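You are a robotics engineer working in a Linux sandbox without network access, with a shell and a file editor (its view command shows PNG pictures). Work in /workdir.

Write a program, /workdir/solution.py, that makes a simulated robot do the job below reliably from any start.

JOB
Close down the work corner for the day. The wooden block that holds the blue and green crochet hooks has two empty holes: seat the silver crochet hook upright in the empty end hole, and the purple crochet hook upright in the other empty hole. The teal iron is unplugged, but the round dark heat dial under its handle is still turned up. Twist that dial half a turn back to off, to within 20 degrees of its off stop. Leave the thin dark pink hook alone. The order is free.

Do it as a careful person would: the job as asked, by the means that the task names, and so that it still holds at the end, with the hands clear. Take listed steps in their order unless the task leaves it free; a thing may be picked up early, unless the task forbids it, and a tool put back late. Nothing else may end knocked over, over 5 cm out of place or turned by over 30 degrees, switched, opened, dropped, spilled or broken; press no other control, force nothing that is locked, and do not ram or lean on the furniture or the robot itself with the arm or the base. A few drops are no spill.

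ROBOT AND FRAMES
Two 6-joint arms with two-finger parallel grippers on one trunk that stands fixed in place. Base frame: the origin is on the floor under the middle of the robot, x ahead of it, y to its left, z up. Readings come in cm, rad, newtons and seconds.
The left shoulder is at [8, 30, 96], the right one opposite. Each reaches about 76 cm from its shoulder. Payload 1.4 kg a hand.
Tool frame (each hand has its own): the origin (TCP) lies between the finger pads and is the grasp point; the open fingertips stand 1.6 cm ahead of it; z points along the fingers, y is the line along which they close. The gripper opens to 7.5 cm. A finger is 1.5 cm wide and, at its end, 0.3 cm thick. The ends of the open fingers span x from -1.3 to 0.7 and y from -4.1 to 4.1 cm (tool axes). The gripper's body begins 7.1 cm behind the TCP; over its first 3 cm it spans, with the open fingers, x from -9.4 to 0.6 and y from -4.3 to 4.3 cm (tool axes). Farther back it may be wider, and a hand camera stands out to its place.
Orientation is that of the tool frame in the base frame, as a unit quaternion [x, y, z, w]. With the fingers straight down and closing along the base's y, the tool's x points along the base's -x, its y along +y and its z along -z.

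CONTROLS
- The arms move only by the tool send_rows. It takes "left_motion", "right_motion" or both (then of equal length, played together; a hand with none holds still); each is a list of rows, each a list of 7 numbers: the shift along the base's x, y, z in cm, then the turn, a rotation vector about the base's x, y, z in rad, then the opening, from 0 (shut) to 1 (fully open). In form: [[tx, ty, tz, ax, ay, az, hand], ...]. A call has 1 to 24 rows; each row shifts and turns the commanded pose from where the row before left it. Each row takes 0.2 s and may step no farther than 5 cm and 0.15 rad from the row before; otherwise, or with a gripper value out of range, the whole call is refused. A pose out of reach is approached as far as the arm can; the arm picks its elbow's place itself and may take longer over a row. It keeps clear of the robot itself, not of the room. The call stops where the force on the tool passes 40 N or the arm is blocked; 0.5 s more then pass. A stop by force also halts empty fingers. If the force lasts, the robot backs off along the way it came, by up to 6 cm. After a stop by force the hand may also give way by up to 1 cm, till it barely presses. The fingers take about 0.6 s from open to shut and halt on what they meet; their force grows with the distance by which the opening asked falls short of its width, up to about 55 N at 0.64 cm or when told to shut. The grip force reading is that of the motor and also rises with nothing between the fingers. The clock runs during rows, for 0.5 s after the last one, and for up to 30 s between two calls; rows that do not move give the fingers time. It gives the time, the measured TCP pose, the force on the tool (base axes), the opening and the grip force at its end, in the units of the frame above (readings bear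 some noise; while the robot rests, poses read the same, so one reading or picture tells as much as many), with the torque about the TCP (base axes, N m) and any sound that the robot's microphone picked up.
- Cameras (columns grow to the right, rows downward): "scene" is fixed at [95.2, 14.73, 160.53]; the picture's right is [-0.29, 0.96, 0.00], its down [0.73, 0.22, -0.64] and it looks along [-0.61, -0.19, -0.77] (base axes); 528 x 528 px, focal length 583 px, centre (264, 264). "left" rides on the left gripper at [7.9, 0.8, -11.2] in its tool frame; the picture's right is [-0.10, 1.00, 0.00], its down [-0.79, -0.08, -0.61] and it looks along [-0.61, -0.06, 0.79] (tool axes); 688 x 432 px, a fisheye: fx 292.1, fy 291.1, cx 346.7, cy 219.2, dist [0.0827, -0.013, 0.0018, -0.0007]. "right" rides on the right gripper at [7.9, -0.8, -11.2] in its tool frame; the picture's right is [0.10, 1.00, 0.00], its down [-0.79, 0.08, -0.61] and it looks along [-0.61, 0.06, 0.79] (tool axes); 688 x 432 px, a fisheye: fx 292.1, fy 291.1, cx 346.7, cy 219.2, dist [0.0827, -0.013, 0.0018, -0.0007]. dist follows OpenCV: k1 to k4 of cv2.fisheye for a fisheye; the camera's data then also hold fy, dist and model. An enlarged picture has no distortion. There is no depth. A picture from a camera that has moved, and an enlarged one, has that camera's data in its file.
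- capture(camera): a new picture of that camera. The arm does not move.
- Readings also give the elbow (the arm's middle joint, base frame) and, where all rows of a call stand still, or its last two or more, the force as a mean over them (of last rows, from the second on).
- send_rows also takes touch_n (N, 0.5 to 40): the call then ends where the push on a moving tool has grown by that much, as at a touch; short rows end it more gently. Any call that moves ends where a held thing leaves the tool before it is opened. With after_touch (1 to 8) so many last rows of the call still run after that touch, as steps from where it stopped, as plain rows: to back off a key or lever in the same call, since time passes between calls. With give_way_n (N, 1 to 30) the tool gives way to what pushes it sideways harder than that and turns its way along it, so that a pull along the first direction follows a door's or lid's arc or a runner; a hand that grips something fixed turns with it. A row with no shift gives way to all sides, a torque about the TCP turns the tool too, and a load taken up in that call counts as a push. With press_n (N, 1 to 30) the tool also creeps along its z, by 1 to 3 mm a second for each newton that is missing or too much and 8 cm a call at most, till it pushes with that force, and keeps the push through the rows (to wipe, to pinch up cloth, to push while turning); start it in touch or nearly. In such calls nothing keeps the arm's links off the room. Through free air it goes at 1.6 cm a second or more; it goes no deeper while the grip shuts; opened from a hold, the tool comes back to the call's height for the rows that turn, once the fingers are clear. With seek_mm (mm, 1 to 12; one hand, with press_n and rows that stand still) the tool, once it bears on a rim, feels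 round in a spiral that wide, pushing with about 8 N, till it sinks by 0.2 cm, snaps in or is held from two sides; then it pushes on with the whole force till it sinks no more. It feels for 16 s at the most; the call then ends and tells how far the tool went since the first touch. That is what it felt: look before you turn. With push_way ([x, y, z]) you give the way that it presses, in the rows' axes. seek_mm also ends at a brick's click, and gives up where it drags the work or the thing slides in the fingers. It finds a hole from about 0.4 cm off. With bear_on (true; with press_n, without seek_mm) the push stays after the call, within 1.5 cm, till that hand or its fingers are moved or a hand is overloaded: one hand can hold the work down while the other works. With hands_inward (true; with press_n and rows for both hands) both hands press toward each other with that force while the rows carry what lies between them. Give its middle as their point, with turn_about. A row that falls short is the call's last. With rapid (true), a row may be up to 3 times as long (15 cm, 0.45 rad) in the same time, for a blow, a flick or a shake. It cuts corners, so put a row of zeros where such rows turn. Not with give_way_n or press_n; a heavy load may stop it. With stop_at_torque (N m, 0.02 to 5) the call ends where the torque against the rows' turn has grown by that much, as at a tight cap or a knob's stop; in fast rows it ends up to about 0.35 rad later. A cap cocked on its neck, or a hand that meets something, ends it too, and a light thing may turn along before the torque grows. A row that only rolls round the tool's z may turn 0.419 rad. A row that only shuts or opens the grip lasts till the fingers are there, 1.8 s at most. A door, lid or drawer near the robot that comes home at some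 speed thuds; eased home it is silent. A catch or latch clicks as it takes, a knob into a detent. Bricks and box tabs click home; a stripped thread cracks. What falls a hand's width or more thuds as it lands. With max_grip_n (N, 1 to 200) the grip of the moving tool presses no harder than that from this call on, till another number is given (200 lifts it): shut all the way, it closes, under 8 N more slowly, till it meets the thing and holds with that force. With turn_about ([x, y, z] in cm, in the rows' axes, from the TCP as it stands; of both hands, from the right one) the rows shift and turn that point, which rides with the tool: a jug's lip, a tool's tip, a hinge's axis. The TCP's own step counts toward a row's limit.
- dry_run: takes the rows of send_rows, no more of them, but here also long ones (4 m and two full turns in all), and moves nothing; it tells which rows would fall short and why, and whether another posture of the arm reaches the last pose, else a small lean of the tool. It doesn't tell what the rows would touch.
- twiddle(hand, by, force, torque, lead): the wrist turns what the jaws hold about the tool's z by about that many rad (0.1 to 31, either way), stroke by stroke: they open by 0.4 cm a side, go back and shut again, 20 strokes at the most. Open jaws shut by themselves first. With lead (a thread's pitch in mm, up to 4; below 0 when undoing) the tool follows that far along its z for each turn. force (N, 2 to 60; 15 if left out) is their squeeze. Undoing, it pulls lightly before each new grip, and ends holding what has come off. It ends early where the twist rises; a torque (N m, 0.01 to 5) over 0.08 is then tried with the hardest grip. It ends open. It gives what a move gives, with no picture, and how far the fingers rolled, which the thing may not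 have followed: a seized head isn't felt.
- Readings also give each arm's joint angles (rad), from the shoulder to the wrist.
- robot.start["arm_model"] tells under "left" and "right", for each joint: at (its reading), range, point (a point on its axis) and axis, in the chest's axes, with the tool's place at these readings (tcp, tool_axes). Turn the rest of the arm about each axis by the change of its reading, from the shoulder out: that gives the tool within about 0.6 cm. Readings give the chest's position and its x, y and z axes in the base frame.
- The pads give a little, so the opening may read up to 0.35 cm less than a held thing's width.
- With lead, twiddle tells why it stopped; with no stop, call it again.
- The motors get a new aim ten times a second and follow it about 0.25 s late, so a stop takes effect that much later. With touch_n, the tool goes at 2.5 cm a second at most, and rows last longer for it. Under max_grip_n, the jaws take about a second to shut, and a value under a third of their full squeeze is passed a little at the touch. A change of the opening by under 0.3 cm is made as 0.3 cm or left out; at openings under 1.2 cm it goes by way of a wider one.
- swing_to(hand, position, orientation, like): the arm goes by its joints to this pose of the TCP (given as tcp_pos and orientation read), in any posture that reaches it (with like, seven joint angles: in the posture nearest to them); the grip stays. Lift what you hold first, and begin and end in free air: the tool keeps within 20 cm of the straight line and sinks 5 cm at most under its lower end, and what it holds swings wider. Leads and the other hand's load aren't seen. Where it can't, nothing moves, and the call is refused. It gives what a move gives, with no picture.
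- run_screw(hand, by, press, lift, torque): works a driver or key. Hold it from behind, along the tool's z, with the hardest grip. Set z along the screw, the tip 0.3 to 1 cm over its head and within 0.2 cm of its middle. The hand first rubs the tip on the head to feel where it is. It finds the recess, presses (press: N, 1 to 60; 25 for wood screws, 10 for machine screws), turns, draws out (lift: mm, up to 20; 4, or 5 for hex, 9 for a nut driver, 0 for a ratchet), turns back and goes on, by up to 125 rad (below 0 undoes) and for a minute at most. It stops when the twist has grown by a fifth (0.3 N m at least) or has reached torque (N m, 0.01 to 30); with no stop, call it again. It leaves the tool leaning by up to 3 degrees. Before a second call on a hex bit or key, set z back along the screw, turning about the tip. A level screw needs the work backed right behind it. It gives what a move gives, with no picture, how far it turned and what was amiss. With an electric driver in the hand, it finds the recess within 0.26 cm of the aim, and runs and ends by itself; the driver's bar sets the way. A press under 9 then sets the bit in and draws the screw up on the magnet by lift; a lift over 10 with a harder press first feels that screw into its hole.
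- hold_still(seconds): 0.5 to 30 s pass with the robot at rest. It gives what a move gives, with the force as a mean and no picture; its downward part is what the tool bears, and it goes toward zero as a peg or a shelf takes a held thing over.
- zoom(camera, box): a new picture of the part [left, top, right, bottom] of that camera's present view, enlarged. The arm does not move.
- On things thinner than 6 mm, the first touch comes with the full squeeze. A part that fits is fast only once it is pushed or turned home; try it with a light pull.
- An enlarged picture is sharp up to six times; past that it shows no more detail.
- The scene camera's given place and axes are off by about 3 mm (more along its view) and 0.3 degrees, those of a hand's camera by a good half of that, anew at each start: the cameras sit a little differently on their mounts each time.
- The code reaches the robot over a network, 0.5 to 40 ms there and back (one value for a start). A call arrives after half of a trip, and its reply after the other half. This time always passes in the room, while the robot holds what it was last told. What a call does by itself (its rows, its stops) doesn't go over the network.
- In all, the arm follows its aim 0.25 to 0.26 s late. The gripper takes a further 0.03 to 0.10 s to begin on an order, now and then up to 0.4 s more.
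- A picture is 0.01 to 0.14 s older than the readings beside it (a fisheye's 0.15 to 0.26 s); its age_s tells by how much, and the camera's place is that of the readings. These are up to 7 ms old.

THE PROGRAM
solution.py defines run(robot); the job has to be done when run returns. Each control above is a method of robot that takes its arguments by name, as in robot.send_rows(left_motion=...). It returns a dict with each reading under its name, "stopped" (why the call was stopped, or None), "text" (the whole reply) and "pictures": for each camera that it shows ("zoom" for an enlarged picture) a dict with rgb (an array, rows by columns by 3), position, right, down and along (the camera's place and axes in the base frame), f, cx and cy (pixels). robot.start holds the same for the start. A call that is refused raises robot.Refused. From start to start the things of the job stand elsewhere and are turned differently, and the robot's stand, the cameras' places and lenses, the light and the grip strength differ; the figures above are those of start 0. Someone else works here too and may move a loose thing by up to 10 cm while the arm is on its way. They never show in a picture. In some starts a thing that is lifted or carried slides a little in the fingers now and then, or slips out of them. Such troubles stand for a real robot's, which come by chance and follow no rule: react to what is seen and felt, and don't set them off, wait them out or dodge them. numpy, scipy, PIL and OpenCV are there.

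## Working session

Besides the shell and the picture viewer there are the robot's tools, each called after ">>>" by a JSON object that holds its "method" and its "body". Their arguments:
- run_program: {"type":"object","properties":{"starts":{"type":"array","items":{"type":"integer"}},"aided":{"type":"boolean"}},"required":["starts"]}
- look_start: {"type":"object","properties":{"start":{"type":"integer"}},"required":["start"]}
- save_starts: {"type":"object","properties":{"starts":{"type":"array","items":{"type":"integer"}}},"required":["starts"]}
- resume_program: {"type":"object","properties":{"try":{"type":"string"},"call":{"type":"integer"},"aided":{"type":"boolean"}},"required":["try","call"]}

Start 0 reads:
t: 0.0
left_tcp_pos: [39.75, 29.8, 88.55]
left_orientation: [0.005, 1.0, -0.003, 0.003]
left_wrist_force: [-0.6, -0.2, 0.4]
left_torque: [0.03, -0.02, -0.02]
left_gripper_width: 7.49
left_gripper_force: 0.0
left_joint angles: [0.003, 0.463, 0.0, 1.628, 1.045, 1.566, -0.005]
left_elbow: [19.8, 29.89, 119.62]
right_tcp_pos: [39.74, -30.01, 88.42]
right_orientation: [-0.004, 1.0, -0.004, 0.001]
right_wrist_force: [-0.9, 0.2, 0.4]
right_torque: [0.01, -0.02, 0.0]
right_gripper_width: 7.49
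right_gripper_force: 0.1
right_joint angles: [0.003, 0.468, 0.0, 1.63, 1.042, 1.578, -0.005]
right_elbow: [19.89, -29.89, 119.6]
chest position: [-0.01, 0.02, 96.01]
chest axes: [[1.0, 0.0, 0.0], [0.0, 1.0, 0.0], [0.0, 0.0, 1.0]]
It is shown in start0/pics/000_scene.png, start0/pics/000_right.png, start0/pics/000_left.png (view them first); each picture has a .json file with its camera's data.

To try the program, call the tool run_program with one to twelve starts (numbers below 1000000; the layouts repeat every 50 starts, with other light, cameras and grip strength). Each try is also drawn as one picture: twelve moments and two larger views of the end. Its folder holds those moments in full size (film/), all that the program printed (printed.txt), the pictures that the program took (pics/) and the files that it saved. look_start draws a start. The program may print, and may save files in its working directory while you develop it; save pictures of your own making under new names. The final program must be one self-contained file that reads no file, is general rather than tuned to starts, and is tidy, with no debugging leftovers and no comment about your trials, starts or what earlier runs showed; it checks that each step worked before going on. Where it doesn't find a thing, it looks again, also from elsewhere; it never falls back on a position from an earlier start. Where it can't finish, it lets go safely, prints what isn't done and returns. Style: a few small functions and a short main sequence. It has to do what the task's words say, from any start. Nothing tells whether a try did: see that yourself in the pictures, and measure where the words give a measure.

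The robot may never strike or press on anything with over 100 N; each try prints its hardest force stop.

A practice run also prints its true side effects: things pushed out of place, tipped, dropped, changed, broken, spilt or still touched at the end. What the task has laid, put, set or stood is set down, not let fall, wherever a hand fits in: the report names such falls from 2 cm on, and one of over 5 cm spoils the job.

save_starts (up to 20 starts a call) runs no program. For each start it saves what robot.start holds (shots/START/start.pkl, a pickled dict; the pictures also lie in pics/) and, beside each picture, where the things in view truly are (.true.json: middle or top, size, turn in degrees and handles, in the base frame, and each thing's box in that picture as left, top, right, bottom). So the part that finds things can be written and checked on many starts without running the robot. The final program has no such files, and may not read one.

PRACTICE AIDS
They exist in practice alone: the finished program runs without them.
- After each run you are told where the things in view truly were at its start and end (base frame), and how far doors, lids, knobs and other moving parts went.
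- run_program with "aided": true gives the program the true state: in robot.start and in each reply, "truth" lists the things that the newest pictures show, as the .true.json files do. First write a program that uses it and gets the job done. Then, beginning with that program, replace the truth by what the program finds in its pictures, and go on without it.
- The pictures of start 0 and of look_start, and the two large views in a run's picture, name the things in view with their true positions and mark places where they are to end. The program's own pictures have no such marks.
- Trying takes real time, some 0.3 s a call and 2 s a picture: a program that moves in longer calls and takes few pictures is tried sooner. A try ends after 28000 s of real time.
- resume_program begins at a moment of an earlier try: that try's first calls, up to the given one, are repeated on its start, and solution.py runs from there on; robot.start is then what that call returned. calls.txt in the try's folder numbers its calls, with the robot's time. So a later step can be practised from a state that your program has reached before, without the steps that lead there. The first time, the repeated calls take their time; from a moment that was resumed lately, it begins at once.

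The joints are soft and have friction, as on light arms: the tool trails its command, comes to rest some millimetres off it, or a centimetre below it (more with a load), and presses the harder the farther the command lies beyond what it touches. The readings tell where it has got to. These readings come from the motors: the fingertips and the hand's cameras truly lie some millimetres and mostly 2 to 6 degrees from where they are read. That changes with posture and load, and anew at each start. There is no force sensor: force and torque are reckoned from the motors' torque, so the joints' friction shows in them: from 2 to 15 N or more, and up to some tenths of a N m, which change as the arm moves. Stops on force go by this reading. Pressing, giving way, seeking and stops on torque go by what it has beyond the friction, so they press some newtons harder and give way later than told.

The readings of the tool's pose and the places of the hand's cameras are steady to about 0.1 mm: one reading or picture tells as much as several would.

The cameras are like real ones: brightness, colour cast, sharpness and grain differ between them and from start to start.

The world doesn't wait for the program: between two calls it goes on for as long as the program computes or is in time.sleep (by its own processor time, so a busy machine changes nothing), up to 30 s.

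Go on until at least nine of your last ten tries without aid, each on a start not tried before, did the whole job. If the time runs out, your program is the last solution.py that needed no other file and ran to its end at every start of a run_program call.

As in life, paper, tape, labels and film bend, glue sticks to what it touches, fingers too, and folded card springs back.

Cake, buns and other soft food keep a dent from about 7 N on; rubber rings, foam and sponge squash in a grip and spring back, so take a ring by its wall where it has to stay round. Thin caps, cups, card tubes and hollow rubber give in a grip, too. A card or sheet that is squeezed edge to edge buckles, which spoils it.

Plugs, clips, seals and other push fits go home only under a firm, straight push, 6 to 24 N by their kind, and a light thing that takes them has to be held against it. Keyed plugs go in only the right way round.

```bash
cd /workdir; ls -laR . | head -50; cat start0/pics/*.json; nproc; free -g; python3 -c "import cv2, scipy, numpy; print(cv2.__version__, scipy.__version__, numpy.__version__)"; pip list 2>/dev/null
```

```text
.:
total 16
drwxr-xr-x  4 agent agent 4096 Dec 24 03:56 .
drwxr-xr-x 22 root  root  4096 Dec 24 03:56 ..
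drwxr-xr-x  2 agent agent 4096 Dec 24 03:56 pics
drwxr-xr-x  3 agent agent 4096 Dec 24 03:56 start0

./pics:
total 8
drwxr-xr-x 2 agent agent 4096 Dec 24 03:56 .
drwxr-xr-x 4 agent agent 4096 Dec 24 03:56 ..

./start0:
total 12
drwxr-xr-x 3 agent agent 4096 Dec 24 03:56 .
drwxr-xr-x 4 agent agent 4096 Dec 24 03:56 ..
drwxr-xr-x 2 agent agent 4096 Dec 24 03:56 pics

./start0/pics:
total 1192
drwxr-xr-x 2 agent agent   4096 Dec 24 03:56 .
drwxr-xr-x 3 agent agent   4096 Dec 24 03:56 ..
-rw-r--r-- 1 agent agent    270 Jan  1  1970 000_left.json
-rw-r--r-- 1 agent agent 433888 Jan  1  1970 000_left.png
-rw-r--r-- 1 agent agent    273 Jan  1  1970 000_right.json
-rw-r--r-- 1 agent agent 374699 Jan  1  1970 000_right.png
-rw-r--r-- 1 agent agent    195 Jan  1  1970 000_scene.json
-rw-r--r-- 1 agent agent 385374 Jan  1  1970 000_scene.png
{"position": [31.96, 30.8, 99.78], "right": [0.1072, 0.9942, -0.0046], "down": [0.7828, -0.0815, 0.6169], "along": [0.613, -0.0698, -0.787], "f": 292.1, "cx": 346.7, "cy": 219.2, "fy": 291.1, "dist": [0.0827, -0.013, 0.0018, -0.0007], "model": "fisheye", "age_s": 0.212}{"position": [31.96, -30.97, 99.67], "right": [-0.1057, 0.9944, -0.0074], "down": [0.7849, 0.0881, 0.6134], "along": [0.6105, 0.0589, -0.7898], "f": 292.1, "cx": 346.7, "cy": 219.2, "fy": 291.1, "dist": [0.0827, -0.013, 0.0018, -0.0007], "model": "fisheye", "age_s": 0.232}{"position": [95.2, 14.73, 160.53], "right": [-0.2896, 0.9571, 0.0], "down": [0.7343, 0.2222, -0.6414], "along": [-0.6139, -0.1857, -0.7672], "f": 583.2, "cx": 264.0, "cy": 264.0, "age_s": 0.029}2
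               total        used        free      shared  buff/cache   available
Mem:               3           0           3           0           0           3
Swap:              0           0           0
4.12.0 1.16.1 2.3.5
```

View /workdir/start0/pics/000_scene.png

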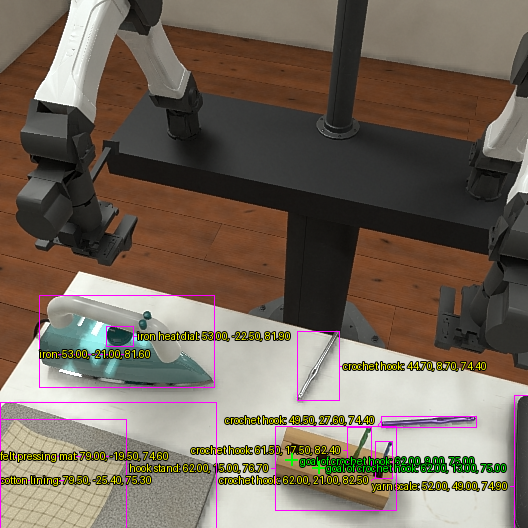

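View /workdir/start0/pics/000_right.png

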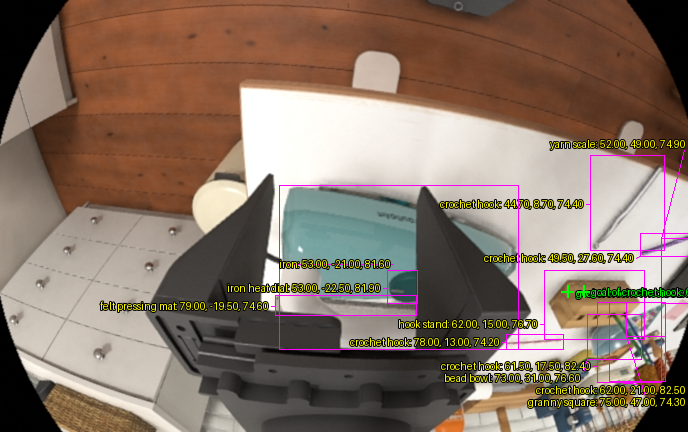

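View /workdir/start0/pics/000_left.png

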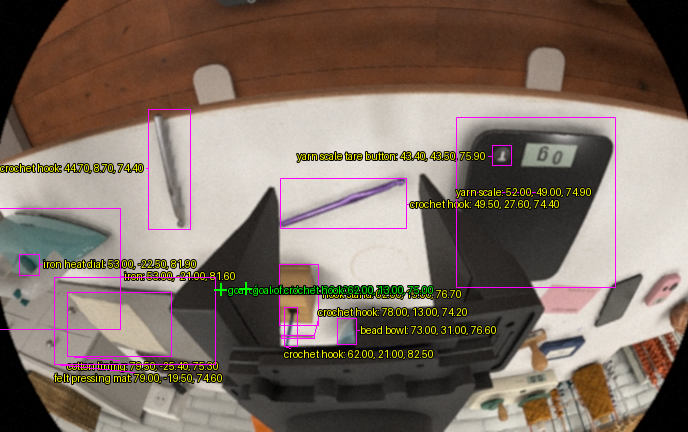

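>>> {"method": "save_starts", "body": {"starts": [0,1,2,3,4,5,6,7,8,9,10,11,12,13,14,15,16,17,18,19]}}

```text
shots/0: start.pkl, pics/000_scene.true.json, pics/000_right.true.json, pics/000_left.true.json
shots/1: start.pkl, pics/000_scene.true.json, pics/000_right.true.json, pics/000_left.true.json
shots/2: start.pkl, pics/000_scene.true.json, pics/000_right.true.json, pics/000_left.true.json
shots/3: start.pkl, pics/000_scene.true.json, pics/000_right.true.json, pics/000_left.true.json
shots/4: start.pkl, pics/000_scene.true.json, pics/000_right.true.json, pics/000_left.true.json
shots/5: start.pkl, pics/000_scene.true.json, pics/000_right.true.json, pics/000_left.true.json
shots/6: start.pkl, pics/000_scene.true.json, pics/000_right.true.json, pics/000_left.true.json
shots/7: start.pkl, pics/000_scene.true.json, pics/000_right.true.json, pics/000_left.true.json
shots/8: start.pkl, pics/000_scene.true.json, pics/000_right.true.json, pics/000_left.true.json
shots/9: start.pkl, pics/000_scene.true.json, pics/000_right.true.json, pics/000_left.true.json
shots/10: start.pkl, pics/000_scene.true.json, pics/000_right.true.json, pics/000_left.true.json
shots/11: start.pkl, pics/000_scene.true.json, pics/000_right.true.json, pics/000_left.true.json
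shots/12: start.pkl, pics/000_scene.true.json, pics/000_right.true.json, pics/000_left.true.json
shots/13: start.pkl, pics/000_scene.true.json, pics/000_right.true.json, pics/000_left.true.json
shots/14: start.pkl, pics/000_scene.true.json, pics/000_right.true.json, pics/000_left.true.json
shots/15: start.pkl, pics/000_scene.true.json, pics/000_right.true.json, pics/000_left.true.json
shots/16: start.pkl, pics/000_scene.true.json, pics/000_right.true.json, pics/000_left.true.json
shots/17: start.pkl, pics/000_scene.true.json, pics/000_right.true.json, pics/000_left.true.json
shots/18: start.pkl, pics/000_scene.true.json, pics/000_right.true.json, pics/000_left.true.json
shots/19: start.pkl, pics/000_scene.true.json, pics/000_right.true.json, pics/000_left.true.json
```

>>> {"method": "look_start", "body": {"start": 1}}

```text
t: 0.0
left_tcp_pos: [39.73, 29.88, 88.5]
left_orientation: [0.005, 1.0, 0.001, 0.0]
left_wrist_force: [0.0, 0.8, -0.4]
left_torque: [0.01, -0.02, -0.03]
left_gripper_width: 7.5
left_gripper_force: 0.2
left_joint angles: [0.005, 0.468, 0.0, 1.627, 1.047, 1.573, -0.005]
left_elbow: [19.91, 29.88, 119.62]
right_tcp_pos: [39.73, -30.03, 88.43]
right_orientation: [-0.004, 1.0, -0.003, 0.001]
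right_wrist_force: [0.0, 0.8, 0.3]
right_torque: [-0.03, -0.01, 0.03]
right_gripper_width: 7.5
right_gripper_force: 0.0
right_joint angles: [0.002, 0.468, 0.0, 1.628, 1.044, 1.578, -0.005]
right_elbow: [19.91, -30.0, 119.59]
chest position: [0.01, 0.0, 96.0]
chest axes: [[1.0, 0.0, 0.0], [0.0, 1.0, 0.0], [0.0, 0.0, 1.0]]
pictures: runs/002_start1/pics/000_scene.png, runs/002_start1/pics/000_right.png, runs/002_start1/pics/000_left.png
```

>>> {"method": "save_starts", "body": {"starts": [20,21,22,23,24,25,26,27,28,29,30,31,32,33,34]}}

```text
shots/20: start.pkl, pics/000_scene.true.json, pics/000_right.true.json, pics/000_left.true.json
shots/21: start.pkl, pics/000_scene.true.json, pics/000_right.true.json, pics/000_left.true.json
shots/22: start.pkl, pics/000_scene.true.json, pics/000_right.true.json, pics/000_left.true.json
shots/23: start.pkl, pics/000_scene.true.json, pics/000_right.true.json, pics/000_left.true.json
shots/24: start.pkl, pics/000_scene.true.json, pics/000_right.true.json, pics/000_left.true.json
shots/25: start.pkl, pics/000_scene.true.json, pics/000_right.true.json, pics/000_left.true.json
shots/26: start.pkl, pics/000_scene.true.json, pics/000_right.true.json, pics/000_left.true.json
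shots/27: start.pkl, pics/000_scene.true.json, pics/000_right.true.json, pics/000_left.true.json
shots/28: start.pkl, pics/000_scene.true.json, pics/000_right.true.json, pics/000_left.true.json
shots/29: start.pkl, pics/000_scene.true.json, pics/000_right.true.json, pics/000_left.true.json
shots/30: start.pkl, pics/000_scene.true.json, pics/000_right.true.json, pics/000_left.true.json
shots/31: start.pkl, pics/000_scene.true.json, pics/000_right.true.json, pics/000_left.true.json
shots/32: start.pkl, pics/000_scene.true.json, pics/000_right.true.json, pics/000_left.true.json
shots/33: start.pkl, pics/000_scene.true.json, pics/000_right.true.json, pics/000_left.true.json
shots/34: start.pkl, pics/000_scene.true.json, pics/000_right.true.json, pics/000_left.true.json
```

```bash
cd /workdir; ls shots/0 shots/0/pics; for c in scene right left; do echo $c; python3 -m json.tool --compact shots/0/pics/000_$c.true.json; done; python3 -c "
import pickle
d=pickle.load(open('shots/0/start.pkl','rb'))
for k,v in d.items():
    if k!='pictures': print(k,':',v)
for k,v in d['pictures'].items(): print(k,{a:(b if a!='rgb' else b.shape) for a,b in v.items()})
"
```

```text
shots/0:
pics
start.pkl

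shots/0/pics:
000_left.json
000_left.png
000_left.true.json
000_right.json
000_right.png
000_right.true.json
000_scene.json
000_scene.png
000_scene.true.json
scene
{"time_s":0.0,"things":[{"name":"iron heat dial","centre":[53.0,-22.5,81.9],"handles":[[53.0,-22.5,82.0]],"moves":"turns","axis":[0.0,0.0,-1.0],"pivot":[53.0,-22.5,81.4],"now":180.0,"shut_open":[0.0,270.0],"box":[106,326,133,346]},{"name":"crochet hook","centre":[44.7,8.7,74.4],"size":[14.9,1.2,0.9],"yaw":-13.0,"tilt":0,"foot_top_z":[74.0,74.9],"box":[297,331,339,400]},{"name":"fourth hook slot","top":[62.0,9.0,75.0],"size":[1.3,1.3],"yaw":-90.0},{"name":"crochet hook","centre":[49.5,27.6,74.4],"size":[14.9,1.1,0.8],"yaw":111.0,"tilt":0,"foot_top_z":[74.0,74.8],"box":[381,416,476,427]},{"name":"third hook slot","top":[62.0,13.0,75.0],"size":[1.3,1.3],"yaw":-90.0},{"name":"yarn scale tare button","centre":[43.4,43.5,75.9],"handles":[[43.4,43.5,76.1]],"moves":"slides","axis":[0.0,0.0,-1.0],"now":-0.0,"shut_open":[0.0,0.2]},{"name":"iron","centre":[53.0,-21.0,81.6],"size":[28.0,11.5,15.1],"yaw":-90.0,"tilt":0,"foot_top_z":[74.0,89.1],"handles":[[53.0,-22.0,86.9]],"box":[39,295,214,387]},{"name":"crochet hook","centre":[62.0,21.0,82.5],"size":[14.9,0.7,0.5],"yaw":9.0,"tilt":90,"foot_top_z":[75.0,89.9],"box":[375,441,392,478]},{"name":"crochet hook","centre":[61.5,17.5,82.4],"size":[14.9,0.9,0.7],"yaw":136.0,"tilt":94,"foot_top_z":[75.0,89.9],"box":[347,427,371,470]},{"name":"yarn scale","centre":[52.0,49.0,74.9],"size":[17.0,22.0,1.8],"yaw":-90.0,"tilt":0,"foot_top_z":[74.0,75.8],"box":[514,395,528,528]},{"name":"hook stand","centre":[62.0,15.0,76.7],"size":[16.0,6.0,5.5],"yaw":-90.0,"tilt":0,"foot_top_z":[74.0,79.5],"box":[275,426,396,510]},{"name":"bead bowl","centre":[73.0,31.0,76.6],"size":[11.6,11.3,5.1],"yaw":-90.0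,"tilt":0,"foot_top_z":[74.0,79.1]},{"name":"granny square","centre":[75.0,47.0,74.3],"corners":[[82.9,44.0,74.3],[78.0,54.9,74.3],[67.1,50.0,74.3],[72.0,39.1,74.3]],"top_z":74.3,"own_corners":[[67.1,50.0,74.3],[72.0,39.1,74.3],[82.9,44.0,74.3],[78.0,54.9,74.3]],"lies_open":1.0},{"name":"cotton lining","centre":[79.5,-25.4,75.3],"corners":[[89.3,-16.0,75.3],[69.6,-14.7,75.3],[68.5,-34.1,75.3],[88.1,-35.4,75.7]],"top_z":75.7,"own_corners":[[69.6,-14.7,75.3],[68.5,-34.1,75.3],[88.1,-35.4,75.7],[89.3,-16.0,75.3]],"lies_open":1.0,"box":[0,419,126,528]},{"name":"felt pressing mat","centre":[79.0,-19.5,74.6],"size":[36.0,26.0,1.2],"yaw":-90.0,"tilt":0,"foot_top_z":[74.0,75.2],"box":[0,402,216,528]},{"name":"crochet hook","centre":[78.0,13.0,74.2],"size":[14.9,0.5,0.4],"yaw":-90.0,"tilt":0,"foot_top_z":[74.0,74.4]}]}
right
{"time_s":0.0,"things":[{"name":"iron heat dial","centre":[53.0,-22.5,81.9],"handles":[[53.0,-22.5,82.0]],"moves":"turns","axis":[0.0,0.0,-1.0],"pivot":[53.0,-22.5,81.4],"now":180.0,"shut_open":[0.0,270.0],"box":[387,270,417,303]},{"name":"crochet hook","centre":[44.7,8.7,74.4],"size":[14.9,1.2,0.9],"yaw":-13.0,"tilt":0,"foot_top_z":[74.0,74.9],"box":[590,155,664,250]},{"name":"fourth hook slot","top":[62.0,9.0,75.0],"size":[1.3,1.3],"yaw":-90.0},{"name":"crochet hook","centre":[49.5,27.6,74.4],"size":[14.9,1.1,0.8],"yaw":111.0,"tilt":0,"foot_top_z":[74.0,74.8],"box":[640,233,694,256]},{"name":"third hook slot","top":[62.0,13.0,75.0],"size":[1.3,1.3],"yaw":-90.0},{"name":"yarn scale tare button","centre":[43.4,43.5,75.9],"handles":[[43.4,43.5,76.1]],"moves":"slides","axis":[0.0,0.0,-1.0],"now":-0.0,"shut_open":[0.0,0.2]},{"name":"iron","centre":[53.0,-21.0,81.6],"size":[28.0,11.5,15.1],"yaw":-90.0,"tilt":0,"foot_top_z":[74.0,89.1],"handles":[[53.0,-22.0,86.9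]],"box":[279,185,518,349]},{"name":"crochet hook","centre":[62.0,21.0,82.5],"size":[14.9,0.7,0.5],"yaw":9.0,"tilt":90,"foot_top_z":[75.0,89.9],"box":[609,302,665,381]},{"name":"crochet hook","centre":[61.5,17.5,82.4],"size":[14.9,0.9,0.7],"yaw":136.0,"tilt":94,"foot_top_z":[75.0,89.9],"box":[597,302,661,382]},{"name":"yarn scale","centre":[52.0,49.0,74.9],"size":[17.0,22.0,1.8],"yaw":-90.0,"tilt":0,"foot_top_z":[74.0,75.8],"box":[661,238,707,303]},{"name":"hook stand","centre":[62.0,15.0,76.7],"size":[16.0,6.0,5.5],"yaw":-90.0,"tilt":0,"foot_top_z":[74.0,79.5],"box":[544,270,644,339]},{"name":"bead bowl","centre":[73.0,31.0,76.6],"size":[11.6,11.3,5.1],"yaw":-90.0,"tilt":0,"foot_top_z":[74.0,79.1],"box":[587,314,641,359]},{"name":"granny square","centre":[75.0,47.0,74.3],"corners":[[82.9,44.0,74.3],[78.0,54.9,74.3],[67.1,50.0,74.3],[72.0,39.1,74.3]],"top_z":74.3,"own_corners":[[67.1,50.0,74.3],[72.0,39.1,74.3],[82.9,44.0,74.3],[78.0,54.9,74.3]],"lies_open":1.0,"box":[626,302,665,336]},{"name":"cotton lining","centre":[79.5,-25.4,75.3],"corners":[[89.3,-16.0,75.3],[69.6,-14.7,75.3],[68.5,-34.1,75.3],[88.1,-35.4,75.7]],"top_z":75.7,"own_corners":[[69.6,-14.7,75.3],[68.5,-34.1,75.3],[88.1,-35.4,75.7],[89.3,-16.0,75.3]],"lies_open":1.0},{"name":"felt pressing mat","centre":[79.0,-19.5,74.6],"size":[36.0,26.0,1.2],"yaw":-90.0,"tilt":0,"foot_top_z":[74.0,75.2],"box":[275,295,416,315]},{"name":"crochet hook","centre":[78.0,13.0,74.2],"size":[14.9,0.5,0.4],"yaw":-90.0,"tilt":0,"foot_top_z":[74.0,74.4],"box":[506,334,563,349]}]}
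left
{"time_s":0.0,"things":[{"name":"iron heat dial","centre":[53.0,-22.5,81.9],"handles":[[53.0,-22.5,82.0]],"moves":"turns","axis":[0.0,0.0,-1.0],"pivot":[53.0,-22.5,81.4],"now":180.0,"shut_open":[0.0,270.0],"box":[19,254,39,275]},{"name":"crochet hook","centre":[44.7,8.7,74.4],"size":[14.9,1.2,0.9],"yaw":-13.0,"tilt":0,"foot_top_z":[74.0,74.9],"box":[148,109,190,229]},{"name":"fourth hook slot","top":[62.0,9.0,75.0],"size":[1.3,1.3],"yaw":-90.0},{"name":"crochet hook","centre":[49.5,27.6,74.4],"size":[14.9,1.1,0.8],"yaw":111.0,"tilt":0,"foot_top_z":[74.0,74.8],"box":[280,178,406,228]},{"name":"third hook slot","top":[62.0,13.0,75.0],"size":[1.3,1.3],"yaw":-90.0},{"name":"yarn scale tare button","centre":[43.4,43.5,75.9],"handles":[[43.4,43.5,76.1]],"moves":"slides","axis":[0.0,0.0,-1.0],"now":-0.0,"shut_open":[0.0,0.2],"box":[492,145,511,165]},{"name":"iron","centre":[53.0,-21.0,81.6],"size":[28.0,11.5,15.1],"yaw":-90.0,"tilt":0,"foot_top_z":[74.0,89.1],"handles":[[53.0,-22.0,86.9]],"box":[-13,208,120,329]},{"name":"crochet hook","centre":[62.0,21.0,82.5],"size":[14.9,0.7,0.5],"yaw":9.0,"tilt":90,"foot_top_z":[75.0,89.9],"box":[284,307,297,346]},{"name":"crochet hook","centre":[61.5,17.5,82.4],"size":[14.9,0.9,0.7],"yaw":136.0,"tilt":94,"foot_top_z":[75.0,89.9]},{"name":"yarn scale","centre":[52.0,49.0,74.9],"size":[17.0,22.0,1.8],"yaw":-90.0,"tilt":0,"foot_top_z":[74.0,75.8],"box":[456,117,615,287]},{"name":"hook stand","centre":[62.0,15.0,76.7],"size":[16.0,6.0,5.5],"yaw":-90.0,"tilt":0,"foot_top_z":[74.0,79.5],"box":[279,264,318,325]},{"name":"bead bowl","centre":[73.0,31.0,76.6],"size":[11.6,11.3,5.1],"yaw":-90.0,"tilt":0,"foot_top_z":[74.0,79.1],"box":[337,318,356,344]},{"name":"granny square","centre":[75.0,47.0,74.3],"corners":[[82.9,44.0,74.3],[78.0,54.9,74.3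],[67.1,50.0,74.3],[72.0,39.1,74.3]],"top_z":74.3,"own_corners":[[67.1,50.0,74.3],[72.0,39.1,74.3],[82.9,44.0,74.3],[78.0,54.9,74.3]],"lies_open":1.0},{"name":"cotton lining","centre":[79.5,-25.4,75.3],"corners":[[89.3,-16.0,75.3],[69.6,-14.7,75.3],[68.5,-34.1,75.3],[88.1,-35.4,75.7]],"top_z":75.7,"own_corners":[[69.6,-14.7,75.3],[68.5,-34.1,75.3],[88.1,-35.4,75.7],[89.3,-16.0,75.3]],"lies_open":1.0,"box":[67,292,171,356]},{"name":"felt pressing mat","centre":[79.0,-19.5,74.6],"size":[36.0,26.0,1.2],"yaw":-90.0,"tilt":0,"foot_top_z":[74.0,75.2],"box":[54,277,215,364]},{"name":"crochet hook","centre":[78.0,13.0,74.2],"size":[14.9,0.5,0.4],"yaw":-90.0,"tilt":0,"foot_top_z":[74.0,74.4],"box":[281,335,314,338]}]}
stopped : None
text : t: 0.0
left_tcp_pos: [39.75, 29.8, 88.55]
left_orientation: [0.005, 1.0, -0.003, 0.003]
left_wrist_force: [-0.6, -0.2, 0.4]
left_torque: [0.03, -0.02, -0.02]
left_gripper_width: 7.49
left_gripper_force: 0.0
left_joint angles: [0.003, 0.463, 0.0, 1.628, 1.045, 1.566, -0.005]
left_elbow: [19.8, 29.89, 119.62]
right_tcp_pos: [39.74, -30.01, 88.42]
right_orientation: [-0.004, 1.0, -0.004, 0.001]
right_wrist_force: [-0.9, 0.2, 0.4]
right_torque: [0.01, -0.02, 0.0]
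right_gripper_width: 7.49
right_gripper_force: 0.1
right_joint angles: [0.003, 0.468, 0.0, 1.63, 1.042, 1.578, -0.005]
right_elbow: [19.89, -29.89, 119.6]
chest position: [-0.01, 0.02, 96.01]
chest axes: [[1.0, 0.0, 0.0], [0.0, 1.0, 0.0], [0.0, 0.0, 1.0]]
t : 0.0
left_tcp_pos : [39.75, 29.8, 88.55]
left_orientation : [0.005, 1.0, -0.003, 0.003]
left_wrist_force : [-0.6, -0.2, 0.4]
left_torque : [0.03, -0.02, -0.02]
left_gripper_width : 7.49
left_gripper_force : 0.0
left_joint angles : [0.003, 0.463, 0.0, 1.628, 1.045, 1.566, -0.005]
left_elbow : [19.8, 29.89, 119.62]
right_tcp_pos : [39.74, -30.01, 88.42]
right_orientation : [-0.004, 1.0, -0.004, 0.001]
right_wrist_force : [-0.9, 0.2, 0.4]
right_torque : [0.01, -0.02, 0.0]
right_gripper_width : 7.49
right_gripper_force : 0.1
right_joint angles : [0.003, 0.468, 0.0, 1.63, 1.042, 1.578, -0.005]
right_elbow : [19.89, -29.89, 119.6]
chest position : [-0.01, 0.02, 96.01]
chest axes : [[1.0, 0.0, 0.0], [0.0, 1.0, 0.0], [0.0, 0.0, 1.0]]
arm_model : {'left': {'at': [0.00349, 0.46304, 0.0, 1.62874, 1.04475, 1.56608, -0.00611], 'range': [[-2.58309, 3.01942], [-1.53589, 2.05949], [0.0, 0.0], [0.03491, 3.05433], [-1.53589, 1.53589], [0.03491, 3.10669], [-2.05949, 2.05949]], 'point': [[6.0, 30.0, -4.09], [8.0, 29.99, 0.0], [8.0, 29.99, 0.0], [19.79, 29.95, 23.62], [44.03, 29.86, 16.63], [48.02, 29.85, 9.25], [44.08, 29.85, 5.7]], 'axis': [[0.0, 0.0, -1.0], [0.0035, 1.0, 0.0], [0.0, 0.0, 0.0], [0.0035, 1.0, 0.0], [0.0035, 1.0, 0.0], [1.0, -0.0035, 0.0051], [-0.0051, 0.0048, 1.0]], 'slides': [False, False, False, False, False, False, False], 'tcp': [39.75, 29.83, -7.42], 'tool_axes': [[-0.9999, 0.0096, -0.0051], [0.0096, 0.9999, -0.0048], [0.0051, -0.0048, -1.0]]}, 'right': {'at': [0.00349, 0.46757, 0.0, 1.62926, 1.04283, 1.57725, -0.00506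], 'range': [[-2.58309, 3.01942], [-1.53589, 2.05949], [0.0, 0.0], [0.03491, 3.05433], [-1.53589, 1.53589], [0.03491, 3.10669], [-2.05949, 2.05949]], 'point': [[6.0, -30.0, -4.09], [8.0, -29.99, 0.0], [8.0, -29.99, 0.0], [19.9, -29.95, 23.57], [44.1, -29.87, 16.45], [48.06, -29.86, 9.06], [44.12, -29.89, 5.52]], 'axis': [[0.0, 0.0, 1.0], [-0.0034, 1.0, 0.0], [0.0, 0.0, 0.0], [-0.0034, 1.0, 0.0], [-0.0034, 1.0, 0.0], [-1.0, -0.0034, -0.0019], [0.0019, -0.0064, -1.0]], 'slides': [False, False, False, False, False, False, False], 'tcp': [39.75, -30.01, -7.59], 'tool_axes': [[-1.0, -0.0084, -0.0019], [-0.0084, 0.9999, -0.0064], [0.0019, -0.0064, -1.0]]}}
scene {'position': array([ 95.2 ,  14.73, 160.53]), 'right': array([-0.2896,  0.9571,  0.    ]), 'down': array([ 0.7343,  0.2222, -0.6414]), 'along': array([-0.6139, -0.1857, -0.7672]), 'f': 583.2, 'cx': 264.0, 'cy': 264.0, 'age_s': 0.029, 'rgb': (528, 528, 3)}
right {'position': array([ 31.96, -30.97,  99.67]), 'right': array([-0.1057,  0.9944, -0.0074]), 'down': array([0.7849, 0.0881, 0.6134]), 'along': array([ 0.6105,  0.0589, -0.7898]), 'f': 292.1, 'cx': 346.7, 'cy': 219.2, 'fy': 291.1, 'dist': array([ 0.0827, -0.013 ,  0.0018, -0.0007]), 'model': 'fisheye', 'age_s': 0.232, 'rgb': (432, 688, 3)}
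left {'position': array([31.96, 30.8 , 99.78]), 'right': array([ 0.1072,  0.9942, -0.0046]), 'down': array([ 0.7828, -0.0815,  0.6169]), 'along': array([ 0.613 , -0.0698, -0.787 ]), 'f': 292.1, 'cx': 346.7, 'cy': 219.2, 'fy': 291.1, 'dist': array([ 0.0827, -0.013 ,  0.0018, -0.0007]), 'model': 'fisheye', 'age_s': 0.212, 'rgb': (432, 688, 3)}
```

```bash
cd /workdir; mkdir -p my; cat > tr.py <<'E'
import json,pickle,numpy as np
def truth(s):
    out=[];seen=set()
    for c in ('scene','left','right'):
        for t in json.load(open(f'shots/{s}/pics/000_{c}.true.json'))['things']:
            k=(t['name'],tuple(t.get('centre',t.get('top'))))
            if k not in seen: seen.add(k); out.append(t)
    return out
def start(s): return pickle.load(open(f'shots/{s}/start.pkl','rb'))
E
python3 - <<'E'
from tr import *
import cv2
for s in range(35):
    T=truth(s);d=start(s)
    print(s,'cam',d['pictures']['scene']['position'],d['pictures']['scene']['f'],d['left_tcp_pos'],d['right_tcp_pos'],d['chest position'])
    print('   ',' | '.join(f"{t['name'][:12]} {t.get('centre',t.get('top'))} {t.get('size',[0,0])[1]} y{t.get('yaw','')} {t.get('now','')}" for t in T if t['name'] in('iron','iron heat dial','hook stand','fourth hook slot') or (t['name']=='crochet hook' and t['size'][1]>1.0)))
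for k in range(3):
    ims=[start(s)['pictures']['scene']['rgb'] for s in range(k*12,min(35,k*12+12))]
    while len(ims)<12: ims.append(ims[0]*0)
    ims=[i[150:] for i in ims]
    M=np.vstack([np.hstack(ims[i*3:i*3+3]) for i in range(4)])
    cv2.imwrite(f'my/m{k}.png',M[...,::-1])
E
```

```text
0 cam [ 95.2   14.73 160.53] 583.2 [39.75, 29.8, 88.55] [39.74, -30.01, 88.42] [-0.01, 0.02, 96.01]
    iron heat di [53.0, -22.5, 81.9] 0 y 180.0 | crochet hook [44.7, 8.7, 74.4] 1.2 y-13.0  | fourth hook  [62.0, 9.0, 75.0] 1.3 y-90.0  | crochet hook [49.5, 27.6, 74.4] 1.1 y111.0  | iron [53.0, -21.0, 81.6] 11.5 y-90.0  | hook stand [62.0, 15.0, 76.7] 6.0 y-90.0 
1 cam [ 85.72 -49.43 138.69] 725.3 [39.73, 29.88, 88.5] [39.73, -30.03, 88.43] [0.01, 0.0, 96.0]
    iron heat di [48.0, -27.5, 81.9] 0 y 180.0 | crochet hook [34.3, 7.3, 74.4] 1.2 y100.0  | fourth hook  [57.0, 4.0, 75.0] 1.3 y-90.0  | crochet hook [45.1, 17.9, 74.4] 1.1 y-70.0  | iron [48.0, -26.0, 81.6] 11.5 y-90.0  | hook stand [57.0, 10.0, 76.7] 6.0 y-90.0 
2 cam [ 86.27  12.96 165.93] 579.5 [39.76, 29.95, 88.55] [39.77, -29.75, 88.49] [0.0, -0.02, 95.99]
    iron heat di [43.0, -22.5, 81.9] 0 y 180.0 | crochet hook [33.4, 10.7, 74.4] 1.2 y155.0  | fourth hook  [52.0, 9.0, 75.0] 1.3 y-90.0  | crochet hook [47.5, 34.0, 74.4] 1.1 y-6.0  | iron [43.0, -21.0, 81.6] 11.5 y-90.0  | hook stand [52.0, 15.0, 76.7] 6.0 y-90.0 
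3 cam [ 96.42 -39.32 153.51] 553.1 [39.65, 29.99, 88.47] [39.7, -30.0, 88.4] [0.03, 0.0, 95.99]
    iron heat di [53.0, -17.5, 81.9] 0 y 180.0 | crochet hook [41.2, 12.1, 74.4] 1.2 y104.0  | fourth hook  [62.0, 14.0, 75.0] 1.3 y-90.0  | crochet hook [55.9, 39.0, 74.4] 1.1 y1.0  | iron [53.0, -16.0, 81.6] 11.5 y-90.0  | hook stand [62.0, 20.0, 76.7] 6.0 y-90.0 
4 cam [102.45  28.69 193.18] 725.3 [39.74, 30.08, 88.55] [39.67, -30.06, 88.46] [0.01, 0.02, 96.0]
    iron heat di [48.0, -22.5, 81.9] 0 y 180.0 | crochet hook [37.7, 9.1, 74.4] 1.2 y-66.0  | fourth hook  [57.0, 9.0, 75.0] 1.3 y-90.0  | crochet hook [47.9, 33.1, 74.4] 1.1 y-157.0  | iron [48.0, -21.0, 81.6] 11.5 y-90.0  | hook stand [57.0, 15.0, 76.7] 6.0 y-90.0 
5 cam [ 88.09 -90.86 153.01] 725.3 [39.68, 29.77, 88.53] [39.77, -29.96, 88.44] [0.01, -0.02, 96.0]
    iron heat di [48.0, -27.5, 81.9] 0 y 180.0 | crochet hook [38.4, 5.8, 74.4] 1.2 y153.0  | fourth hook  [57.0, 4.0, 75.0] 1.3 y-90.0  | crochet hook [50.4, 23.6, 74.4] 1.1 y104.0  | iron [48.0, -26.0, 81.6] 11.5 y-90.0  | hook stand [57.0, 10.0, 76.7] 6.0 y-90.0 
6 cam [109.55 -65.94 175.71] 725.3 [39.35, 29.88, 89.09] [39.8, -29.98, 88.46] [0.01, 0.01, 95.99]
    iron heat di [53.0, -22.5, 81.9] 0 y 180.0 | crochet hook [44.9, 10.4, 74.4] 1.2 y-76.0  | fourth hook  [62.0, 9.0, 75.0] 1.3 y-90.0  | crochet hook [58.6, 37.6, 74.4] 1.1 y-6.0  | iron [53.0, -21.0, 81.6] 11.5 y-90.0  | hook stand [62.0, 15.0, 76.7] 6.0 y-90.0 
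7 cam [ 88.48  44.34 139.49] 571.4 [39.71, 30.09, 88.72] [39.89, -29.81, 88.57] [0.01, 0.0, 95.99]
    iron heat di [43.0, -27.5, 81.9] 0 y 180.0 | crochet hook [34.1, -2.0, 74.4] 1.2 y-45.0  | fourth hook  [52.0, 4.0, 75.0] 1.3 y-90.0  | crochet hook [43.5, 26.2, 74.4] 1.1 y-131.0  | iron [43.0, -26.0, 81.6] 11.5 y-90.0  | hook stand [52.0, 10.0, 76.7] 6.0 y-90.0 
8 cam [ 88.68  18.8  167.32] 598.3 [39.93, 29.96, 88.45] [39.78, -29.98, 88.47] [0.0, 0.0, 96.01]
    iron heat di [48.0, -22.5, 81.9] 0 y 180.0 | crochet hook [44.9, 12.4, 74.4] 1.2 y139.0  | fourth hook  [57.0, 9.0, 75.0] 1.3 y-90.0  | crochet hook [52.7, 31.8, 74.4] 1.1 y78.0  | iron [48.0, -21.0, 81.6] 11.5 y-90.0  | hook stand [57.0, 15.0, 76.7] 6.0 y-90.0 
9 cam [ 89.83  36.5  150.72] 569.5 [39.32, 30.07, 88.7] [39.75, -29.93, 88.55] [-0.01, -0.0, 96.0]
    iron heat di [43.0, -22.5, 81.9] 0 y 180.0 | crochet hook [35.1, 4.8, 74.4] 1.2 y50.0  | fourth hook  [52.0, 9.0, 75.0] 1.3 y-90.0  | crochet hook [44.6, 31.2, 74.4] 1.1 y52.0  | iron [43.0, -21.0, 81.6] 11.5 y-90.0  | hook stand [52.0, 15.0, 76.7] 6.0 y-90.0 
10 cam [ 79.01 -41.31 153.4 ] 725.3 [39.81, 30.14, 88.68] [39.78, -29.96, 88.56] [-0.01, 0.01, 96.02]
    iron heat di [43.0, -17.5, 81.9] 0 y 180.0 | crochet hook [32.8, 15.2, 74.4] 1.2 y133.0  | fourth hook  [52.0, 14.0, 75.0] 1.3 y-90.0  | crochet hook [41.5, 34.6, 74.4] 1.1 y-89.0  | iron [43.0, -16.0, 81.6] 11.5 y-90.0  | hook stand [52.0, 20.0, 76.7] 6.0 y-90.0 
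11 cam [ 90.66 -39.51 142.21] 572.1 [39.7, 29.86, 88.66] [39.8, -29.91, 88.51] [0.01, 0.01, 95.99]
    iron heat di [43.0, -17.5, 81.9] 0 y 180.0 | crochet hook [35.1, 16.7, 74.4] 1.2 y-127.0  | fourth hook  [52.0, 14.0, 75.0] 1.3 y-90.0  | crochet hook [37.3, 37.7, 74.4] 1.1 y41.0  | iron [43.0, -16.0, 81.6] 11.5 y-90.0  | hook stand [52.0, 20.0, 76.7] 6.0 y-90.0 
12 cam [ 94.98 -36.88 144.78] 559.0 [39.74, 30.0, 88.56] [39.77, -29.94, 88.55] [0.02, 0.01, 96.0]
    iron heat di [43.0, -17.5, 81.9] 0 y 180.0 | crochet hook [40.1, 18.4, 74.4] 1.2 y67.0  | fourth hook  [52.0, 14.0, 75.0] 1.3 y-90.0  | crochet hook [42.9, 37.3, 74.4] 1.1 y1.0  | iron [43.0, -16.0, 81.6] 11.5 y-90.0  | hook stand [52.0, 20.0, 76.7] 6.0 y-90.0 
13 cam [ 81.   -44.48 152.58] 725.3 [39.8, 29.93, 88.47] [39.44, -30.16, 88.44] [0.01, -0.01, 96.0]
    iron heat di [48.0, -22.5, 81.9] 0 y 180.0 | crochet hook [41.5, 4.7, 74.4] 1.2 y148.0  | fourth hook  [57.0, 9.0, 75.0] 1.3 y-90.0  | crochet hook [51.9, 29.3, 74.4] 1.1 y34.0  | iron [48.0, -21.0, 81.6] 11.5 y-90.0  | hook stand [57.0, 15.0, 76.7] 6.0 y-90.0 
14 cam [ 91.7  -46.89 143.07] 667.7 [39.74, 30.02, 88.6] [39.77, -29.9, 88.45] [-0.01, 0.0, 96.02]
    iron heat di [48.0, -17.5, 81.9] 0 y 180.0 | crochet hook [42.7, 14.1, 74.4] 1.2 y104.0  | fourth hook  [57.0, 14.0, 75.0] 1.3 y-90.0  | crochet hook [50.2, 35.9, 74.4] 1.1 y102.0  | iron [48.0, -16.0, 81.6] 11.5 y-90.0  | hook stand [57.0, 20.0, 76.7] 6.0 y-90.0 
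15 cam [ 87.4  -79.22 167.05] 725.3 [39.4, 30.07, 89.16] [39.8, -30.28, 88.47] [-0.01, 0.0, 96.02]
    iron heat di [48.0, -27.5, 81.9] 0 y 180.0 | crochet hook [42.3, 10.8, 74.4] 1.2 y-93.0  | fourth hook  [57.0, 4.0, 75.0] 1.3 y-90.0  | crochet hook [51.4, 24.7, 74.4] 1.1 y28.0  | iron [48.0, -26.0, 81.6] 11.5 y-90.0  | hook stand [57.0, 10.0, 76.7] 6.0 y-90.0 
16 cam [ 76.58 -54.91 144.73] 725.3 [39.68, 29.73, 88.55] [39.88, -30.28, 88.47] [-0.0, 0.0, 95.99]
    iron heat di [48.0, -17.5, 81.9] 0 y 180.0 | crochet hook [33.8, 11.9, 74.4] 1.2 y85.0  | fourth hook  [57.0, 14.0, 75.0] 1.3 y-90.0  | crochet hook [51.3, 36.3, 74.4] 1.1 y-151.0  | iron [48.0, -16.0, 81.6] 11.5 y-90.0  | hook stand [57.0, 20.0, 76.7] 6.0 y-90.0 
17 cam [ 88.15 -40.06 151.34] 565.6 [39.81, 30.16, 88.52] [39.63, -30.02, 88.41] [-0.01, -0.0, 96.0]
    iron heat di [53.0, -22.5, 81.9] 0 y 180.0 | crochet hook [43.6, 3.4, 74.4] 1.2 y-91.0  | fourth hook  [62.0, 9.0, 75.0] 1.3 y-90.0  | crochet hook [48.6, 25.2, 74.4] 1.1 y-65.0  | iron [53.0, -21.0, 81.6] 11.5 y-90.0  | hook stand [62.0, 15.0, 76.7] 6.0 y-90.0 
18 cam [104.18 -36.53 143.82] 574.8 [39.82, 29.96, 88.53] [39.62, -30.27, 88.44] [0.01, -0.0, 96.0]
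    iron heat di [53.0, -22.5, 81.9] 0 y 180.0 | crochet hook [52.2, 10.3, 74.4] 1.2 y-77.0  | fourth hook  [62.0, 9.0, 75.0] 1.3 y-90.0  | crochet hook [57.3, 28.6, 74.4] 1.1 y16.0  | iron [53.0, -21.0, 81.6] 11.5 y-90.0  | hook stand [62.0, 15.0, 76.7] 6.0 y-90.0 
19 cam [ 80.11 -52.43 147.25] 725.3 [39.88, 30.08, 88.46] [39.68, -30.28, 88.44] [-0.0, -0.0, 96.0]
    iron heat di [48.0, -22.5, 81.9] 0 y 180.0 | crochet hook [44.8, 4.4, 74.4] 1.2 y-42.0  | fourth hook  [57.0, 9.0, 75.0] 1.3 y-90.0  | crochet hook [48.0, 26.7, 74.4] 1.1 y89.0  | iron [48.0, -21.0, 81.6] 11.5 y-90.0  | hook stand [57.0, 15.0, 76.7] 6.0 y-90.0 
20 cam [100.89 -55.64 183.15] 725.3 [39.65, 29.92, 88.56] [39.84, -29.98, 88.47] [-0.0, 0.0, 96.01]
    iron heat di [53.0, -22.5, 81.9] 0 y 180.0 | crochet hook [46.7, 9.6, 74.4] 1.2 y49.0  | fourth hook  [62.0, 9.0, 75.0] 1.3 y-90.0  | crochet hook [54.2, 32.3, 74.4] 1.1 y21.0  | iron [53.0, -21.0, 81.6] 11.5 y-90.0  | hook stand [62.0, 15.0, 76.7] 6.0 y-90.0 
21 cam [ 82.46  12.15 166.23] 608.7 [39.76, 29.92, 88.56] [39.46, -29.69, 88.47] [-0.02, -0.0, 95.99]
    iron heat di [43.0, -22.5, 81.9] 0 y 180.0 | crochet hook [36.3, 12.4, 74.4] 1.2 y29.0  | fourth hook  [52.0, 9.0, 75.0] 1.3 y-90.0  | crochet hook [44.5, 33.4, 74.4] 1.1 y-42.0  | iron [43.0, -21.0, 81.6] 11.5 y-90.0  | hook stand [52.0, 15.0, 76.7] 6.0 y-90.0 
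22 cam [ 94.64 -34.66 146.57] 579.3 [39.74, 30.04, 88.54] [39.92, -29.94, 88.46] [-0.0, -0.01, 95.99]
    iron heat di [48.0, -17.5, 81.9] 0 y 180.0 | crochet hook [41.3, 16.8, 74.4] 1.2 y-74.0  | fourth hook  [57.0, 14.0, 75.0] 1.3 y-90.0  | crochet hook [47.1, 33.9, 74.4] 1.1 y-162.0  | iron [48.0, -16.0, 81.6] 11.5 y-90.0  | hook stand [57.0, 20.0, 76.7] 6.0 y-90.0 
23 cam [124.93 -82.6  202.91] 725.3 [39.78, 30.03, 88.49] [39.71, -30.22, 88.44] [0.02, -0.01, 96.01]
    iron heat di [48.0, -27.5, 81.9] 0 y 180.0 | crochet hook [47.0, -1.6, 74.4] 1.2 y113.0  | fourth hook  [57.0, 4.0, 75.0] 1.3 y-90.0  | crochet hook [52.9, 26.4, 74.4] 1.1 y-110.0  | iron [48.0, -26.0, 81.6] 11.5 y-90.0  | hook stand [57.0, 10.0, 76.7] 6.0 y-90.0 
24 cam [103.55  24.05 145.9 ] 569.2 [39.46, 29.92, 88.97] [39.75, -29.97, 88.31] [-0.01, -0.0, 95.99]
    iron heat di [48.0, -27.5, 81.9] 0 y 180.0 | crochet hook [43.2, 4.8, 74.4] 1.2 y-63.0  | fourth hook  [57.0, 4.0, 75.0] 1.3 y-90.0  | crochet hook [52.2, 27.7, 74.4] 1.1 y126.0  | iron [48.0, -26.0, 81.6] 11.5 y-90.0  | hook stand [57.0, 10.0, 76.7] 6.0 y-90.0 
25 cam [ 88.83 -72.07 180.1 ] 725.3 [39.87, 30.2, 88.49] [39.85, -30.06, 88.45] [0.01, -0.01, 96.0]
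    iron heat di [53.0, -17.5, 81.9] 0 y 180.0 | crochet hook [43.7, 15.6, 74.4] 1.2 y-115.0  | fourth hook  [62.0, 14.0, 75.0] 1.3 y-90.0  | crochet hook [55.0, 31.7, 74.4] 1.1 y87.0  | iron [53.0, -16.0, 81.6] 11.5 y-90.0  | hook stand [62.0, 20.0, 76.7] 6.0 y-90.0 
26 cam [ 88.85   9.78 167.03] 576.6 [39.73, 30.04, 88.54] [39.68, -30.3, 88.47] [0.01, 0.01, 96.0]
    iron heat di [48.0, -22.5, 81.9] 0 y 180.0 | crochet hook [45.3, 10.3, 74.4] 1.2 y105.0  | fourth hook  [57.0, 9.0, 75.0] 1.3 y-90.0  | crochet hook [52.6, 32.3, 74.4] 1.1 y-138.0  | iron [48.0, -21.0, 81.6] 11.5 y-90.0  | hook stand [57.0, 15.0, 76.7] 6.0 y-90.0 
27 cam [-17.81 -46.73 139.91] 725.3 [39.9, 29.9, 88.61] [39.89, -29.73, 88.55] [0.01, 0.0, 96.0]
    iron heat di [43.0, -27.5, 81.9] 0 y 180.0 | crochet hook [39.1, -1.0, 74.4] 1.2 y-29.0  | fourth hook  [52.0, 4.0, 75.0] 1.3 y-90.0  | crochet hook [42.0, 25.6, 74.4] 1.1 y13.0  | iron [43.0, -26.0, 81.6] 11.5 y-90.0  | hook stand [52.0, 10.0, 76.7] 6.0 y-90.0 
28 cam [-62.13  90.87 180.21] 725.3 [39.29, 29.75, 88.9] [39.55, -29.99, 88.39] [0.01, 0.01, 95.99]
    iron heat di [48.0, -22.5, 81.9] 0 y 180.0 | crochet hook [43.1, 12.8, 74.4] 1.2 y-85.0  | fourth hook  [57.0, 9.0, 75.0] 1.3 y-90.0  | crochet hook [47.1, 30.1, 74.4] 1.1 y166.0  | iron [48.0, -21.0, 81.6] 11.5 y-90.0  | hook stand [57.0, 15.0, 76.7] 6.0 y-90.0 
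29 cam [ 85.7  -49.91 141.82] 725.3 [39.67, 29.84, 88.7] [39.63, -29.99, 88.39] [-0.01, 0.0, 96.0]
    iron heat di [48.0, -27.5, 81.9] 0 y 180.0 | crochet hook [45.6, 8.7, 74.4] 1.2 y73.0  | fourth hook  [57.0, 4.0, 75.0] 1.3 y-90.0  | crochet hook [51.1, 21.9, 74.4] 1.1 y165.0  | iron [48.0, -26.0, 81.6] 11.5 y-90.0  | hook stand [57.0, 10.0, 76.7] 6.0 y-90.0 
30 cam [ 91.34  12.07 161.54] 603.3 [39.78, 30.1, 88.59] [39.85, -30.06, 88.43] [-0.02, -0.0, 95.99]
    iron heat di [48.0, -17.5, 81.9] 0 y 180.0 | crochet hook [40.0, 8.5, 74.4] 1.2 y-92.0  | fourth hook  [57.0, 14.0, 75.0] 1.3 y-90.0  | crochet hook [44.6, 31.9, 74.4] 1.1 y136.0  | iron [48.0, -16.0, 81.6] 11.5 y-90.0  | hook stand [57.0, 20.0, 76.7] 6.0 y-90.0 
31 cam [ 91.44  10.79 161.54] 592.6 [39.35, 29.92, 89.12] [39.72, -30.0, 88.47] [-0.01, 0.01, 96.0]
    iron heat di [48.0, -22.5, 81.9] 0 y 180.0 | crochet hook [39.6, 10.6, 74.4] 1.2 y-77.0  | fourth hook  [57.0, 9.0, 75.0] 1.3 y-90.0  | crochet hook [50.5, 30.7, 74.4] 1.1 y164.0  | iron [48.0, -21.0, 81.6] 11.5 y-90.0  | hook stand [57.0, 15.0, 76.7] 6.0 y-90.0 
32 cam [ 92.43  13.63 152.66] 642.6 [39.94, 29.86, 88.7] [40.03, -29.96, 88.64] [0.01, -0.01, 96.03]
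    iron heat di [43.0, -22.5, 81.9] 0 y 180.0 | crochet hook [37.6, 2.5, 74.4] 1.2 y9.0  | fourth hook  [52.0, 9.0, 75.0] 1.3 y-90.0  | crochet hook [39.5, 27.2, 74.4] 1.1 y147.0  | iron [43.0, -21.0, 81.6] 11.5 y-90.0  | hook stand [52.0, 15.0, 76.7] 6.0 y-90.0 
33 cam [ 85.86 -41.21 151.67] 578.2 [39.72, 30.29, 88.52] [39.75, -30.06, 88.49] [-0.01, -0.02, 96.01]
    iron heat di [48.0, -17.5, 81.9] 0 y 180.0 | crochet hook [45.1, 8.2, 74.4] 1.2 y25.0  | fourth hook  [57.0, 14.0, 75.0] 1.3 y-90.0  | crochet hook [47.3, 32.3, 74.4] 1.1 y-162.0  | iron [48.0, -16.0, 81.6] 11.5 y-90.0  | hook stand [57.0, 20.0, 76.7] 6.0 y-90.0 
34 cam [ 86.15  16.42 167.34] 573.7 [39.71, 30.1, 88.5] [39.73, -30.1, 88.47] [-0.01, -0.03, 96.0]
    iron heat di [48.0, -22.5, 81.9] 0 y 180.0 | crochet hook [41.5, 4.7, 74.4] 1.2 y172.0  | fourth hook  [57.0, 9.0, 75.0] 1.3 y-90.0  | crochet hook [50.7, 33.5, 74.4] 1.1 y-134.0  | iron [48.0, -21.0, 81.6] 11.5 y-90.0  | hook stand [57.0, 15.0, 76.7] 6.0 y-90.0 
```

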